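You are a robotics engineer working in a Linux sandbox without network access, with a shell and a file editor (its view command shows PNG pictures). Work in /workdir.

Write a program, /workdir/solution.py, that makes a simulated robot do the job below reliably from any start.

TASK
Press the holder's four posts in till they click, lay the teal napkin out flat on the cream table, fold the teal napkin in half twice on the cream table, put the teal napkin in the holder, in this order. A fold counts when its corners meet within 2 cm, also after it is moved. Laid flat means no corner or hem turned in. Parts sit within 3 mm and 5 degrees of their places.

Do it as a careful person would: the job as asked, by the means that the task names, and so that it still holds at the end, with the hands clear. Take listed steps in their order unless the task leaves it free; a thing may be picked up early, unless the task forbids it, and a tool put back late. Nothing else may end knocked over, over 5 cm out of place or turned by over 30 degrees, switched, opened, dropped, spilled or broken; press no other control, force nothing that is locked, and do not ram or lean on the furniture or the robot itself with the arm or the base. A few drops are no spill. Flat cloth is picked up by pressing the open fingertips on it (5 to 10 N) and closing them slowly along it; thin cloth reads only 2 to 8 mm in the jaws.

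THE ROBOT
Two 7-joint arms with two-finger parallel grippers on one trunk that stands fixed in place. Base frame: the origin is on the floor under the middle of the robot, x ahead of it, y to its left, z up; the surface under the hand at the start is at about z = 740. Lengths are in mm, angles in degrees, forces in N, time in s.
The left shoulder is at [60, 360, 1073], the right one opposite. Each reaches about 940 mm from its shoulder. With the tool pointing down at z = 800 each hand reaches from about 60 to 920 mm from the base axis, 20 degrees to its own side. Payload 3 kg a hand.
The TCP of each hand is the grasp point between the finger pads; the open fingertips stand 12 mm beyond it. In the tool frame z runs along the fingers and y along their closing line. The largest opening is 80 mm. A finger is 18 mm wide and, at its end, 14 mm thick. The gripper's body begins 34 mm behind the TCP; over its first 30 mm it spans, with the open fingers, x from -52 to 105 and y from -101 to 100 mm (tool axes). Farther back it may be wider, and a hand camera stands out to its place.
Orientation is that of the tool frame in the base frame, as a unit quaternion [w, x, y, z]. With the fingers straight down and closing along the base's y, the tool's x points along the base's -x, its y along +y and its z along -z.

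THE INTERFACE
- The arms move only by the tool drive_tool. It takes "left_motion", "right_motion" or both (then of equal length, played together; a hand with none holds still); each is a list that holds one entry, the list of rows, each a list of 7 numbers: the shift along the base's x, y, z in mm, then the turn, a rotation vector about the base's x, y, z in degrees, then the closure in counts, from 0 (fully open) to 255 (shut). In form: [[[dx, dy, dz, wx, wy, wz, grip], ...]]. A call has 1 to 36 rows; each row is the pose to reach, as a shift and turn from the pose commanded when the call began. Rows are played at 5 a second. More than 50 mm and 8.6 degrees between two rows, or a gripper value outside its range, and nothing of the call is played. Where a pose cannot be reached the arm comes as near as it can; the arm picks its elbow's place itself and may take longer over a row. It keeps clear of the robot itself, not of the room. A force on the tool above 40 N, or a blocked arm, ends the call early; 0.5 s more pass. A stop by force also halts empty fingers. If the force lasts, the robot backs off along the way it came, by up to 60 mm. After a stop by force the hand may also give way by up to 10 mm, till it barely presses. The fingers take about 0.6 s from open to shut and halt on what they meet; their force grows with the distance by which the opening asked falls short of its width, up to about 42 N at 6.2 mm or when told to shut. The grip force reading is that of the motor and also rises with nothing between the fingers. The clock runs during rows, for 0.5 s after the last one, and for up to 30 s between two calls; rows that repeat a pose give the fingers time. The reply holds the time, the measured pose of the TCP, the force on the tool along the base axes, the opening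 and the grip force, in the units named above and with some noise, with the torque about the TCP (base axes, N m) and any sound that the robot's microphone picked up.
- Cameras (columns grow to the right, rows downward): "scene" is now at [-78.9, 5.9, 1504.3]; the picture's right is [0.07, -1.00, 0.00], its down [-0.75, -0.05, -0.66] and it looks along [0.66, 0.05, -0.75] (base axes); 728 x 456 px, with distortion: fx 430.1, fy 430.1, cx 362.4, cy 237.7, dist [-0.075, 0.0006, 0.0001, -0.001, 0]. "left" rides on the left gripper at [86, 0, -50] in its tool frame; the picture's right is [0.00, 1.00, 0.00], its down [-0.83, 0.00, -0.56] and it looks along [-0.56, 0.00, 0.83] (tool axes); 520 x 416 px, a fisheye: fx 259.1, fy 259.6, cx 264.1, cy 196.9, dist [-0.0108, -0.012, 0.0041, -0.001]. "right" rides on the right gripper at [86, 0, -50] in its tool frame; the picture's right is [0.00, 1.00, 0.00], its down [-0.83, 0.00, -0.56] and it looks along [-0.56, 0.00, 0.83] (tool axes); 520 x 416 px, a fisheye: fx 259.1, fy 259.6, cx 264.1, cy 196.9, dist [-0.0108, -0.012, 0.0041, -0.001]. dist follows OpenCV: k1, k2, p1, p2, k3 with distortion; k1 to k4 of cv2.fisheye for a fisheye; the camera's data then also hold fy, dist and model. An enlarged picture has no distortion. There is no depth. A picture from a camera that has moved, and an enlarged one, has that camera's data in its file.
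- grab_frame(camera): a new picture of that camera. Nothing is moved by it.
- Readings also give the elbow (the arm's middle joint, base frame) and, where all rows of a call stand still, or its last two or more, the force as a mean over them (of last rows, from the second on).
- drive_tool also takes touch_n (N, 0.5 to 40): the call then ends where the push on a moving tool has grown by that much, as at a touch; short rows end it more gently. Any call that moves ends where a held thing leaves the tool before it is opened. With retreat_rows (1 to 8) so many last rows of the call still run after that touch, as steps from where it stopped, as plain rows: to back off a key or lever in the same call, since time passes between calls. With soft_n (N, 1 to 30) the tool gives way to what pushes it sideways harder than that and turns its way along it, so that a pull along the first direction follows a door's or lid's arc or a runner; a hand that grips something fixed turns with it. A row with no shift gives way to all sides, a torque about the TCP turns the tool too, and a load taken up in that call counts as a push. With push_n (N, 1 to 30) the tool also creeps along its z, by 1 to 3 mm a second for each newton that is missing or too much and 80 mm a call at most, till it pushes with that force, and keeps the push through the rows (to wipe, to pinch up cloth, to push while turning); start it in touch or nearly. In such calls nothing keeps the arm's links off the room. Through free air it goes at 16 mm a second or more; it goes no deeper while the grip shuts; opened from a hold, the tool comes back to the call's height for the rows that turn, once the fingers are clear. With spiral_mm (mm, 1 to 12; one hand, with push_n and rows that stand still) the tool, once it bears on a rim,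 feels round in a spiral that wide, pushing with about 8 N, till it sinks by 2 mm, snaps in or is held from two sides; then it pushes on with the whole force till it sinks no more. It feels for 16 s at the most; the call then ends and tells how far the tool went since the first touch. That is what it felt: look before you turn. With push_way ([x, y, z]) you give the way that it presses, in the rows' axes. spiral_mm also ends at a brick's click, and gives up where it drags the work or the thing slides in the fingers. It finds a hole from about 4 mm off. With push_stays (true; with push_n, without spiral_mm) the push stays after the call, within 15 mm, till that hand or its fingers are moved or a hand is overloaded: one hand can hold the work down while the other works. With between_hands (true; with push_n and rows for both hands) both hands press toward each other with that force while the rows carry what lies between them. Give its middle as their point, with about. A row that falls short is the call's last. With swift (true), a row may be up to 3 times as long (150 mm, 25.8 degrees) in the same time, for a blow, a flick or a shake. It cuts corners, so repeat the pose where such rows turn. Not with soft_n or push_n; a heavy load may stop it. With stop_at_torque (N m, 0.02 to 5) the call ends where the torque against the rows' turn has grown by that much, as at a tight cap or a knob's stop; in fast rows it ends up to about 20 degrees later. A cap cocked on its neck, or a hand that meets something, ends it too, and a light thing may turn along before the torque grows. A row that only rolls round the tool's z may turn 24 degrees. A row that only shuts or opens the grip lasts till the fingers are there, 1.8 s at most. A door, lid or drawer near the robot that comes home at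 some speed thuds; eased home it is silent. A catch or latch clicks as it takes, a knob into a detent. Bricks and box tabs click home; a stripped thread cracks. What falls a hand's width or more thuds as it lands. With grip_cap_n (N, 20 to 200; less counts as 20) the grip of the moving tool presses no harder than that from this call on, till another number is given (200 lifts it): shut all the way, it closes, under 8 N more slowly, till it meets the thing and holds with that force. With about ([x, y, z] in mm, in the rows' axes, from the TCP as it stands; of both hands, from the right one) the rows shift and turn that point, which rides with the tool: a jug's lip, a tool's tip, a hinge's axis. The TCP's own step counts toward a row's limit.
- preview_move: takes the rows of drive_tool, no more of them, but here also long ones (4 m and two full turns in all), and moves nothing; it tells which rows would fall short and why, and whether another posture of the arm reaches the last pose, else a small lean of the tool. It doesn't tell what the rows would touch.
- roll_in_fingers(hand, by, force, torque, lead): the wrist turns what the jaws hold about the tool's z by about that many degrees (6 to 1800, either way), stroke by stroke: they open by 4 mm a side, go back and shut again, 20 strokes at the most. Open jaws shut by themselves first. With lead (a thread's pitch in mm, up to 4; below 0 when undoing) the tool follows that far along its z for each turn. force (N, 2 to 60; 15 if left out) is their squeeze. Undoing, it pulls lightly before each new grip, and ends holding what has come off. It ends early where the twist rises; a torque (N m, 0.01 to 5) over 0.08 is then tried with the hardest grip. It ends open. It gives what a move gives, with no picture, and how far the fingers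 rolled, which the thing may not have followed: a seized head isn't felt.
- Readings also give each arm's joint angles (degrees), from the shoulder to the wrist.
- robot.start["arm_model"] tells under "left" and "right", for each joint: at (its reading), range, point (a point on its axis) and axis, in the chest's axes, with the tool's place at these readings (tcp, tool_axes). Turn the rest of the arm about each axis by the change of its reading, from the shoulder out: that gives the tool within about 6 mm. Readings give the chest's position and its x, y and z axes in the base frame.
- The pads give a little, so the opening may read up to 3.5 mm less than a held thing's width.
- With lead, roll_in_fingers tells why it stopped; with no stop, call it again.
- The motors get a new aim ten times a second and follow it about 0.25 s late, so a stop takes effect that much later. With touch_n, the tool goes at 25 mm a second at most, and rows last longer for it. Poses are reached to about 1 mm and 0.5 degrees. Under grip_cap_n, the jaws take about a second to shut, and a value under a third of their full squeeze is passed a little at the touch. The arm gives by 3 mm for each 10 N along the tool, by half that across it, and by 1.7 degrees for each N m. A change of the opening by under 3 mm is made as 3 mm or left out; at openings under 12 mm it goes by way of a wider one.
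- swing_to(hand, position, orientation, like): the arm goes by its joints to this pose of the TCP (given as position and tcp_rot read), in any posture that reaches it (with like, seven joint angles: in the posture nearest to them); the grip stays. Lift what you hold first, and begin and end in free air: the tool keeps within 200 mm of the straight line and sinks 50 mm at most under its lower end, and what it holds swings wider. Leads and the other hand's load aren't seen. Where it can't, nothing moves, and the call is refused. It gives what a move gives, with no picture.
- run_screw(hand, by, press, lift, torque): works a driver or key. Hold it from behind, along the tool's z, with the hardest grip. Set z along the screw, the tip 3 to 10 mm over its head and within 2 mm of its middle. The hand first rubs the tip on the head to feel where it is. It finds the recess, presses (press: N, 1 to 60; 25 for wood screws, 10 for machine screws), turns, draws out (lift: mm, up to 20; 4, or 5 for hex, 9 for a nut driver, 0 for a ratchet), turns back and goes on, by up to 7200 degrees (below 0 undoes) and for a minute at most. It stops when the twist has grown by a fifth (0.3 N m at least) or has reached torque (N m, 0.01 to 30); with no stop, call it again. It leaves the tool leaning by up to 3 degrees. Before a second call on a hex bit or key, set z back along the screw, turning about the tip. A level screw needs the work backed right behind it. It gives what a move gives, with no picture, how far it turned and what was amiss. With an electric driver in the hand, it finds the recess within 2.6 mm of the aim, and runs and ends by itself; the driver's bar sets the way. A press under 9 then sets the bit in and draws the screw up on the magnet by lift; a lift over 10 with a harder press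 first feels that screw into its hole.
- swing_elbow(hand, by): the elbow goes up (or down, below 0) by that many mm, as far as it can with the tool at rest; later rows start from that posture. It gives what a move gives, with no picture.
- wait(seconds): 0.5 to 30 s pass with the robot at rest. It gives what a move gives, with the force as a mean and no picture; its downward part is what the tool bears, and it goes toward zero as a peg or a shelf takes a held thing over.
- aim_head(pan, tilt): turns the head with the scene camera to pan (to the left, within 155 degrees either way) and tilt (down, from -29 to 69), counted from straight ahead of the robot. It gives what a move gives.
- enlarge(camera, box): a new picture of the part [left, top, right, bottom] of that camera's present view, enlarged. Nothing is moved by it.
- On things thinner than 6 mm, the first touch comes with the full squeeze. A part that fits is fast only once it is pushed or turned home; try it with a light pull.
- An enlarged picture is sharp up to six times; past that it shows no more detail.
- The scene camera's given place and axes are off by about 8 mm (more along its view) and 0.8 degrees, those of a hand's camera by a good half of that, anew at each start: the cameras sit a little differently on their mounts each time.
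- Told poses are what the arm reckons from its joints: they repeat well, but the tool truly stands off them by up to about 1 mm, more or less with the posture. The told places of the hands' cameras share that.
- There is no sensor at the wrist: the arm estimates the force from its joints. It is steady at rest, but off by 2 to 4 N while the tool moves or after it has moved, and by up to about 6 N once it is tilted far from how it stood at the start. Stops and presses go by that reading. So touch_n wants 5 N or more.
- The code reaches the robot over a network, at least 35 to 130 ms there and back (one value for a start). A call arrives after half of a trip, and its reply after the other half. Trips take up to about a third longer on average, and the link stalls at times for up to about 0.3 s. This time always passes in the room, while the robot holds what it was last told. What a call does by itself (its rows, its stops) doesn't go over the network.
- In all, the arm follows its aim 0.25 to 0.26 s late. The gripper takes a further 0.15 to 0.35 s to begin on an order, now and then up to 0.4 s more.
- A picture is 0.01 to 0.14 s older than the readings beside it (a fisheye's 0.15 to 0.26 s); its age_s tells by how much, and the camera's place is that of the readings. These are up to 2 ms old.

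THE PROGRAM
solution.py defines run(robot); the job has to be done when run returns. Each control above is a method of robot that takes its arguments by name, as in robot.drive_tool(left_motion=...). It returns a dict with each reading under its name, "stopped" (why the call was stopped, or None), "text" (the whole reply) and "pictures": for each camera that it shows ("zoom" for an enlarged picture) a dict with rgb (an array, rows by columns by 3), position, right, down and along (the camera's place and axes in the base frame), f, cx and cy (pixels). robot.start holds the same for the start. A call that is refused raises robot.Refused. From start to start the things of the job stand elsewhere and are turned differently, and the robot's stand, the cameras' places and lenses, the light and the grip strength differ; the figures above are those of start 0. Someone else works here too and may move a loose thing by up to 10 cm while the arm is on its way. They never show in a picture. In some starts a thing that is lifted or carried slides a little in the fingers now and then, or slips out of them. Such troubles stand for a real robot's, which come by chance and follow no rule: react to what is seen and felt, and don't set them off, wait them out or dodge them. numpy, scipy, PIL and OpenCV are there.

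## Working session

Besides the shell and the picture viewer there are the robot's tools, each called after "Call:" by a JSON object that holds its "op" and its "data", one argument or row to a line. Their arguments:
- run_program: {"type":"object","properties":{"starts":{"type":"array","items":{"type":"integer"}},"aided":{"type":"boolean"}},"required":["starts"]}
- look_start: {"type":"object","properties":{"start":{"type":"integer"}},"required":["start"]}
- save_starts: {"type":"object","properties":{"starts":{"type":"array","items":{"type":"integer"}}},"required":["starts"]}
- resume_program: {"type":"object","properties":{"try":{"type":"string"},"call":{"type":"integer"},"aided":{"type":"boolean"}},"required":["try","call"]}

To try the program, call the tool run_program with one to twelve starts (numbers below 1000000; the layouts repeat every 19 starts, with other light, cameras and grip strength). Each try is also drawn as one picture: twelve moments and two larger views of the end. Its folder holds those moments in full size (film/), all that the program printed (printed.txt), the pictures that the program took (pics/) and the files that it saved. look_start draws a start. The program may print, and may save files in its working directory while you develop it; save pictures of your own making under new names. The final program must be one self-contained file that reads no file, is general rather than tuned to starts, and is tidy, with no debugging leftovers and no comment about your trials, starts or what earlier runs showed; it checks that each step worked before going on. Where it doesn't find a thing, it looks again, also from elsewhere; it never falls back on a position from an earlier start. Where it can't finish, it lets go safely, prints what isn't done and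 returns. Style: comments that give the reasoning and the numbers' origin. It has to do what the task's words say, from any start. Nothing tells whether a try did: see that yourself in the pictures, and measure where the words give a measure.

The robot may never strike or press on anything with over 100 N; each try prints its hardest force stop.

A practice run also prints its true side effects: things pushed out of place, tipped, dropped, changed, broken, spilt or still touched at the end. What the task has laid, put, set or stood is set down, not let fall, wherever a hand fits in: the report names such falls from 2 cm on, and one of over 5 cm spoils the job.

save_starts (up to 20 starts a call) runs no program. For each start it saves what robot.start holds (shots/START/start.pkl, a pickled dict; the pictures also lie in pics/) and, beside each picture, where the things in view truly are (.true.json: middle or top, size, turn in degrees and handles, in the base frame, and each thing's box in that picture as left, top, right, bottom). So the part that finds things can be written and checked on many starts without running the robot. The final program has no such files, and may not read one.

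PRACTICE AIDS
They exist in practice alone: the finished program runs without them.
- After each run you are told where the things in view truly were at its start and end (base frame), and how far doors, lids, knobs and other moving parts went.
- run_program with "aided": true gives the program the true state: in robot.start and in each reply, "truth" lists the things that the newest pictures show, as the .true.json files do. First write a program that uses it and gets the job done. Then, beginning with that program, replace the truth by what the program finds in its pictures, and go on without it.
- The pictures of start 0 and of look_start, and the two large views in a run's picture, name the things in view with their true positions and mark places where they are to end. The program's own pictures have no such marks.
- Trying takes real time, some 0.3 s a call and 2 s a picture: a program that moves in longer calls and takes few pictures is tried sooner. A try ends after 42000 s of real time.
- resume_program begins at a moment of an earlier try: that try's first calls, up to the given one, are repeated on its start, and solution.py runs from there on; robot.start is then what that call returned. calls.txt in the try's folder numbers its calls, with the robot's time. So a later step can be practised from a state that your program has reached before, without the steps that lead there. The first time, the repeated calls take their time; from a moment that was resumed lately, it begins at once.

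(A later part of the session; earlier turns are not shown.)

```bash
cd /workdir && mkdir -p bak/c15 && cp src/[a-h]_*.py src/zdev.py bak/c15/ && python3 - <<'E'
import re
def sub(f,a,b,n=1):
    s=open(f).read(); assert s.count(a)>=1,(f,a); open(f,'w').write(s.replace(a,b,n))
def between(f,a,b,new):
    s=open(f).read(); i=s.index(a); j=s.index(b,i); open(f,'w').write(s[:i]+new+s[j:])
F='src/f_cloth.py'; G='src/g_napkin.py'; E='src/e_shape.py'
sub(F,'''BRUSH = ((-40, 6), (-12, 9), (12, 9), (12, 1))
''','''BRUSH = ((-40, 6), (-12, 9), (12, 9), (12, 1))
GLIDE_GAP, GLIDE_JAWS, GLIDE_PUSH = 240.0, 60.0, 5.0    # four fingertips in a row then span most of the napkin
''')
sub(F,'''    def poses(self, middle, z, angle=0.0):
        """The hands' poses there, leaning along that angle as little as their reach allows; or None."""''',
'''    def poses(self, middle, z, angle=0.0, prefer=0.0):
        """The hands' poses there, leaning along that angle as nearly as preferred as their reach allows; or None."""''')
sub(F,'''(lean - duck * (hand == "right")) * ahead + self.splays[hand] * left_of(ahead)) for hand in places}''',
'''(prefer + lean - duck * (hand == "right")) * ahead + self.splays[hand] * left_of(ahead))
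                     for hand in places}''')
sub(F,'''    def draw_taut(self, most, ease):''','''    def fling(self, way):
        """Comes to rest at the first of a list of {hand: pose} and goes through the others in one row each."""
        if not (all(way) and self.carry(way[:1], 150, rest=6)):
            return False
        rows = {hand: [pose] for hand, pose in self.poses().items()}
        for (hand, poses), (last, stop) in itertools.product(rows.items(), zip(way, way[1:])):
            turn = math.hypot(stop[hand].yaw - poses[-1].yaw, dist(stop[hand].lean, poses[-1].lean))
            turned = poses[-1].blend(stop[hand], 22 / max(turn, 22))       # a swift row may turn by 25 degrees
            poses.append(Pose(poses[-1].p + stop[hand].p - last[hand].p, turned.yaw, turned.lean))
        t = self.rig.now["time_s"]  # DEV
        self.rig.play({hand: [(pose, 0.0) for pose in poses[1:]] for hand, poses in rows.items()}, swift=True)
        log("  fling", round(self.rig.now["time_s"] - t, 1), Hold(way[0]).middle, [round(dist(self.rig.pose(h).p, way[-1][h].p)) for h in rows])  # DEV
        return all(map(self.holds, rows))

    def draw_taut(self, most, ease):''')
sub(F,'''    def stroke(self, place, out):''','''    def glide_way(self, stops):
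        """The list of {hand: pose} as the middle between the hands goes through those (x, y, angle); or None."""
        stops, ways = np.vstack([np.linspace(a, b, 4) for a, b in zip(stops, stops[1:])]), []
        for hand in HANDS:
            options = ([tilted(at(placed((0, SIDE[hand] * GLIDE_GAP / 2), stop), TABLE_Z + dip(tilt)), stop[2], tilt) for stop in stops]
                       for tilt in (0, -8, 8, -16, 16, -24, -30))
            ways.append(next((way for way in options if all(
                self.room.clear(hand, pose, GLIDE_JAWS) and wrist_bend(hand, pose) > 22 for pose in way)), []))
        return [dict(zip(HANDS, poses)) for poses in zip(*ways)] or None

    def glide(self, way):
        """From just above, presses the open fingers on the lying cloth and slides it along that way; this leaves no crease."""
        self.rig.go({hand: pose.moved(40 * UP) for hand, pose in way[0].items()}, speed=150)
        self.descend({hand: pose.moved(10 * UP) for hand, pose in way[0].items()})
        self.press(GLIDE_PUSH, HANDS)
        self.rig.follow({hand: [poses[hand].at_height(pose.p[2]) for poses in way[1:]] for hand, pose in self.poses().items()},
                        speed=55, rest=2, push_n=GLIDE_PUSH, push_way=STRAIGHT_DOWN)
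        log("  glide", *self.poses().values(), [round(dist(self.rig.pose(h).p, way[-1][h].p)) for h in HANDS], *(self.rig.force(h) for h in HANDS))  # DEV
        self.shift(40 * UP, speed=100)

    def stroke(self, place, out):''')

sub(E,'''    def corners(self):
        """The tips that lie outermost along the four diagonals of its box, each with that diagonal."""
        ways = [heading(self.box[2] + turn) for turn in (45, 135, 225, 315)]''','''    def quarter_share(self, place, out):
        """The least share of a cell among the four at a corner."""
        places = placed(list(itertools.product((-45, -130), repeat=2)), (*place, angle_of(out) - 45))
        return ndimage.map_coordinates(self.shares, self.chart.cells(places).T[::-1], order=0).min()

    def corners(self):
        """The tips that lie outermost along its box's diagonals, each with that diagonal: near right, far right and so on."""
        ways = [heading(wrap(self.box[2], 90) + turn) for turn in (-135, -45, 45, 135)]''')

between(G,'# By what the napkin is held: how far','RIM_TILT, RIM_JAWS','''# By what the napkin is held: how far it then trails, how deep it hangs, and (way to go, height) at the end of laying it.
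LANDING = ((55, 32), (22, 9), (0, 8))
LAYS = {"tip": (440.0, 415.0, LANDING), "tips": (345.0, 318.0, LANDING), "hem": (370.0, 336.0, ((70, 50), (0, 30)))}
# A brisk start, as (way gone, height over the hem's touch) row by row. The cloth swings back by some 30 degrees
# in a quarter of its period of 1 s; coming down so, even a creased hem trails and does not tuck under.
FLING = np.array([(0, 10), (145, -10), (243, -118), (320, -200)])
OVERHANG = 70.0         # three times as deep as a tuck; from about 130 on the napkin would slide off the table
''')
between(G,'    def lay_way(self, hold','    # -- laying it flat --','''    def lay_way(self, hold, end, ahead, grip):
        """The way that lays the hanging cloth down behind the hands, which stop at `end`.

        Where there is room, they go farther than it is long, which draws it straight.
        """
        (length, hang, last), angle = LAYS[grip], wrap(angle_of(ahead), 180)
        for lead in (140, 110, 80, 55, 30, 10, -15, -30)[0 if hold.gap else 3:]:
            start = end - (length + lead) * ahead
            if start[0] > NEAREST_X and self.hands.passable([hold.poses(start, TOUCH_Z + hang + 35, angle)]):
                break
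        first = FLING * [min(1.0, (length + lead - 80) / FLING[-1, 0]), 1] if hold.gap else ((0, 5), (lead + 25, -55))
        marks = [(length + lead - gone, hang + z) for gone, z in ((0, 35), *first)] + list(last)
        return [hold.poses(end - back * ahead, TOUCH_Z + z, angle) for back, z in marks]

''')
between(G,'    def open_corner(self','            stroke = self.hands.stroke','''    def is_pointed(self, place, out, brush=False):
        """Whether a hand sees the corner near that place lie open; if it may, it brushes a blunt one and looks again."""
        room = self.room
        for brushed in (not brush, True):
''')
sub(G,'''                return place, True
''','''                return True
''')
sub(G,'''        return place, False
''','''        return False
''')
between(G,'    def lay_flat(self):','    def tip_worth(self','''    def slide(self, outline, *legs):
        """Slides the lying napkin through each leg's stops (x, y, angle of the hands); returns its outline then, or None."""
        hands, ways = self.hands, [self.hands.glide_way(leg) for leg in legs]
        self.room.park()
        if not (all(ways) and hands.passable(sum(ways, [])) and self.rig.can_follow(hands.approach(ways[0][0]) + sum(ways, []))):
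            log("  no glide", legs, [bool(w) for w in ways])  # DEV
            return None
        if self.sight(outline, {hand: Pinch(pose.p[:2], pose.yaw, GLIDE_JAWS) for hand, pose in ways[0][0].items()}, ways[0][0]):
            self.laid = None
            for way in ways:
                hands.glide(way)
            return self.see("slid")
        return None

    def scrape(self, outline):
        """Hangs the near hem over the table's edge and draws it back, which opens whatever is tucked under there.

        The fingers stand near the hem that leads, for cloth pleats if more than about 130 mm of it is pushed.
        """
        (right, _), (far_right, _), (far_left, _), (left, _) = outline.corners()
        hem, angle = (left.place + right.place) / 2, wrap(angle_of(left.place - right.place) - 90)
        depth, lane = dist(hem, (far_left.place + far_right.place) / 2) - 100, self.room.lane
        log(" scrape")  # DEV
        return self.slide(outline, [(*(hem + 125 * heading(angle)), angle), (self.near - OVERHANG + 125, lane, 0)],
                          [(self.near - OVERHANG + depth, lane, 0), (self.hem_x + depth, lane, 0)])

    def turn(self, outline, way):
        """Turns the napkin by a quarter, with the fingers on a diagonal, which keeps it square."""
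        start, x = wrap(outline.box[2], 90) - 45 * way, self.hem_x + NAPKIN / 2
        log(" turn", way)  # DEV
        return self.slide(outline, [(*outline.box[:2], start), (x, self.room.lane - 20, 0), (x, self.room.lane - 10, 45 * way)])

    def mend(self, outline, doubtful):
        """Opens those of its four corners that are doubtful, with their hems; returns the outline, or None if that fails."""
        def is_sound(k, brush=False):
            tip, out = outline.corners()[k]
            log("  quarter", k, round(outline.quarter_share(tip.place, out), 2))  # DEV
            return outline.quarter_share(tip.place, out) > WHOLE and self.is_pointed(tip.place, out, brush)

        flawed = [doubt and not is_sound(k) for k, doubt in enumerate(doubtful)]
        while outline and any(flawed):
            if flawed[0] or flawed[3]:
                # The brush is for what is turned in on top; it comes second, as it would set the crease of a tuck.
                outline = self.scrape(outline)
                if outline and not all(is_sound(k, True) for k in (0, 3) if flawed[k]):
                    return None
                flawed[0] = flawed[3] = False
            else:
                way = 1 if flawed[2] else -1
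                outline, flawed = self.turn(outline, way), list(np.roll(flawed, way))
        return outline and self.see("mended")

    def lay_flat(self):
        """Takes the napkin up and lays it down till it lies flat, and returns its outline."""
        grip = None
        for _ in range(40):
            outline = self.see("s0")
            nearly = grip == "hem" or outline.cells[15] > 0.78 and outline.area > 0.96 * TEAL_AREA
            if outline.area > 0.78 * TEAL_AREA and outline.fill > 0.85:
                # Corners that were held by their tips are left ridged; the next hold, by a hem, sees to those.
                mended = self.mend(outline, [nearly or self.trailed(tip.place) > 190 for tip, _ in outline.corners()])
                outline = mended or self.see("s0b")
                if nearly and mended and outline.cells[15] > WHOLE and outline.area > 0.95 * TEAL_AREA:
                    log('FLAT')  # DEV
                    return outline
            for _, grip, pinches, way in self.moves(outline):
                if self.spread(outline, grip, pinches, way):
                    break
            else:
                raise Trouble("no part of the napkin can be reached")
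        raise Trouble("the napkin would not lie flat")

''')
sub(G,'''        if tip.blunt:
            return 0.0
''','')
sub(G,'''        """A corner buckles best along a hem. A blunt tip may be a corner that is turned in; the pinch keeps behind that."""
        depth = 48 if tip.blunt else 38 if''','''        """A corner buckles best along a hem. A blunt tip may be a corner that is turned in; the pinch keeps behind that."""
        depth = 38 if''')
sub(G,'tip.opening < 122 and not tip.blunt','tip.opening < 122')
sub(E,'''        self.blunt = False  # whether a close look has shown it to be turned in
''','')
sub(G,'PASSABLE, ASKEW','''WHOLE = 0.71            # a hem turned in leaves its cells under this share; the fingers' ridges take them to 0.75
PASSABLE, ASKEW''')
sub(G,'''        self.laid = None    # where''','''        self.hem_x = max(self.near + 30, 430.0)     # from a near hem that lies here the left hand can lift it high
        self.laid = None    # where''')
sub(G,'''        def end(hold):      # either way, the near hem then lies where the left hand can lift it high
            if way < 0:
                return np.array([max(self.near + 22, 425) + 25''','''        def end(hold):
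            if way < 0:
                return np.array([self.hem_x + 20''')
sub(G,'''            if hands.carry(down[1:2], 150, rest=4) and hands.carry(down[2:], 150) and grip == "hem":''',
'''            if grip == "tip":
                hands.carry(down[1:2], 150, rest=4) and hands.carry(down[2:], 150)
            elif hands.carry(down[1:2], 150) and hands.fling(down[2:6]) and hands.carry(down[6:], 150) and grip == "hem":''')
# fold 1
between(G,'        hem, hang = self.spot - NAPKIN / 4 * ahead, NAPKIN - HEM_INSET','        def lift(hold):','''        hem, hang = self.spot - NAPKIN / 4 * ahead, LAYS["hem"][1]

        def lead(hold):
            return next((s for s in (-140, -120, -100) if hold.poses(hem + s * ahead, TOUCH_Z + hang + 35, SLANT)), -80)

        def run_up(hold):   # more than half is laid down; rolling that back keeps the upper half taut
            marks = [*FLING[:3] + [lead(hold), hang], (NAPKIN / 2 + 38, NAPKIN / 2 - 62)]
            return [hold.poses(hem + s * ahead, TOUCH_Z + z, SLANT) for s, z in marks]

''')
sub(G,'''                if self.fold_over(run_up(Hold(hands.poses())), hem, ahead, foot, dict.fromkeys(HANDS, NAPKIN / 2)):''',
'''                way = run_up(Hold(hands.poses()))
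                if hands.fling(way[:3]) and self.fold_over(way[3:], hem, ahead, foot):''')
between(G,'    def fold_over(self','    def fold_first(self','''    def fold_over(self, way, hem, ahead, foot):
        """Goes that way and on along the arc; True if the hands still hold at its end.

        The hands' cameras see where the lower half's corners have come to lie, and the arc is set by that.
        """
        hands, hold = self.hands, Hold(self.hands.poses())
        for part, speed in ((slice(0, 3), 140), (slice(3, 4), 100), (slice(4, 5), 70)):
            if not hands.carry(way + self.arc(hold, hem, ahead, foot)[part], speed, rest=2):
                return False
            way, line, middles = [], left_of(ahead), {}
            for hand in HANDS:
                view, out = self.room.look(hand), SIDE[hand] * line
                found = find_corner(view, self.room.cream[hand], hem + NAPKIN / 2 * out, ahead, -out, 50.0)
                keep(self.room, "arc", view, hand); log("  lying", hand, found and ((found[0] - NAPKIN / 2 * out - hem) @ np.array([ahead, line]).T, near_truth(self.rig, found[0], ahead, -out)))  # DEV
                if found is not None:
                    middles[hand] = found[0] - NAPKIN / 2 * out
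            if len(middles) == 2:
                # The ends are a side apart along the line, so what they differ by square to it is the hem's turn.
                ahead = unit(ahead - line * ((middles["left"] - middles["right"]) @ ahead) / NAPKIN)
            hem = np.mean(list(middles.values()), 0) if middles else hem
        return hands.carry(self.arc(hold, hem, ahead, foot)[5:], 70)

''')
E
cat /tmp/rim.py; python3 /tmp/rim.py 114_start11 115_start11 116_start11 113_start11 112_start11 102_start49 102_start51 102_start54 102_start45 102_start46
```

```text
import sys; sys.path.insert(0,'/tmp')
from off import *
from ld import load
import cv2,glob,re
out=[]
for r in sys.argv[1:]:
    D=load(r); L=open(f'/workdir/runs/{r}/log.txt').read().splitlines()
    ks=[k for k,l in enumerate(L) if l.startswith('  middle')]
    for k in ks:
        l=next(x for x in L[k:] if x.startswith('  pinch')); t=float(l.split(' t ')[-1]); p=np.array(re.search(r'<\[(.*?)\]',l).group(1).split(),float); yaw=float(re.search(r'yaw (\S+)',l).group(1).strip('>'))
        w=re.search(r' w (\[.*?\])',l).group(1); held=[x for x in L[k:k+8] if '@held' in x or '@hang' in x or 'behind' in x]
        d=[d for d in D if d['tag']=='hover' and d['camera']=='left' and d['t']<t][-1]; v=m.View(d['picture'],d['mount'])
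        i=m.heading(yaw); g=m.level_grid(p[:2],i,-m.left_of(i),(-30,120),(-60,60)); im=np.clip(255*(v.sample(g)[...,::-1]/255.)**.7,0,255).astype(np.uint8).copy()
        for s in (-1,1): cv2.rectangle(im,(120+s*52,60-14),(120+s*80,60+22),(0,0,255),1)
        cv2.putText(im,r.replace('start','')+' '+w,(2,12),0,.45,(0,0,0),1); out.append(im); print(r,w,*held)
while len(out)%7: out.append(out[0]*0)
cv2.imwrite('/workdir/v/a.png',np.vstack([np.hstack(out[k:k+7]) for k in range(0,len(out),7)]))
114_start11 [1.8, 3.0]   @held 176 [1.8, 3.0] [[169, 1, -29], [164, -16, -18], [-162, -16, -28], [-166, -12, -29]]   left behind left 0.0   @hang 176 [1.8, 3.0] [[4, -13, -186], [25, -28, -179], [-6, -17, -181], [-4, -9, -184]]
115_start11 [1.5, 3.0]   @held 175 [1.5, 3.0] [[168, 2, -29], [165, -15, -18], [-157, -13, -27], [-165, -9, -29]]   left behind left 0.0
116_start11 [1.5, 5.0]   @held 177 [1.5, 5.0] [[162, 6, -30], [163, -12, -20], [-159, -11, -29], [-166, -10, -30]]   left behind left 0.0
113_start11 [1.8, 2.0]   @held 163 [1.8, 2.0] [[169, 10, -30], [159, 4, -18], [-163, 2, -30], [-173, -3, -30]]   left behind left 0.24   @hang 163 [1.8, 2.0] [[0, -74, -243], [18, 0, -175], [10, -1, -180], [17, -145, -211]]
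112_start11 [2.0, 2.0]   @held 163 [2.0, 2.0] [[176, 5, -30], [163, 1, -20], [-161, 4, -30], [-176, -9, -30]]   left behind left 0.43   @hang 163 [2.0, 2.0] [[66, -116, -211], [15, -6, -178], [-6, -5, -184], [3, -125, -241]]
102_start49 [3.4, 1.7]   @held 161 [3.4, 1.7] [[148, 23, -30], [-169, -1, -26], [-171, 11, -26], [164, 17, -30]]   left behind left 0.0   @hang 161 [3.4, 1.7] [[8, 19, -166], [-6, -3, -183], [-3, 9, -187], [11, 9, -187]]
102_start51 [4.8, 1.7]   @held 164 [4.8, 1.7] [[-167, 11, -26], [166, 16, -31], [146, 28, -29], [-165, 1, -22]]   left behind left 0.05   @hang 164 [4.8, 1.7] [[-7, 6, -185], [6, 7, -191], [7, 13, -178], [-12, -1, -179]]
102_start54 [2.9, 1.8]   @held 163 [2.9, 1.8] [[168, 0, -29], [-150, -8, -29], [-159, -12, -31], [169, 11, -31]]   left behind left 0.03   @hang 164 [2.7, 1.8] [[25, -9, -180], [-4, -15, -176], [4, -9, -183], [20, 8, -184]]
102_start45 [1.7, 1.7]   @held 162 [1.7, 1.7] [[-145, -4, -29], [-155, -8, -31], [157, 16, -30], [170, -18, -30]]   left behind left 0.2   @hang 162 [1.7, 1.7] [[-19, -5, -161], [0, -11, -169], [3, 8, -183], [13, -39, -197]]
102_start46 [1.8, 1.8]   @held 163 [1.8, 1.8] [[-164, 2, -30], [-176, 6, -31], [160, 13, -30], [166, 1, -28]]   left behind left 0.36   @hang 164 [1.8, 1.8] [[1, -1, -179], [-30, -96, -211], [98, -162, -211], [3, -5, -183]]
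```

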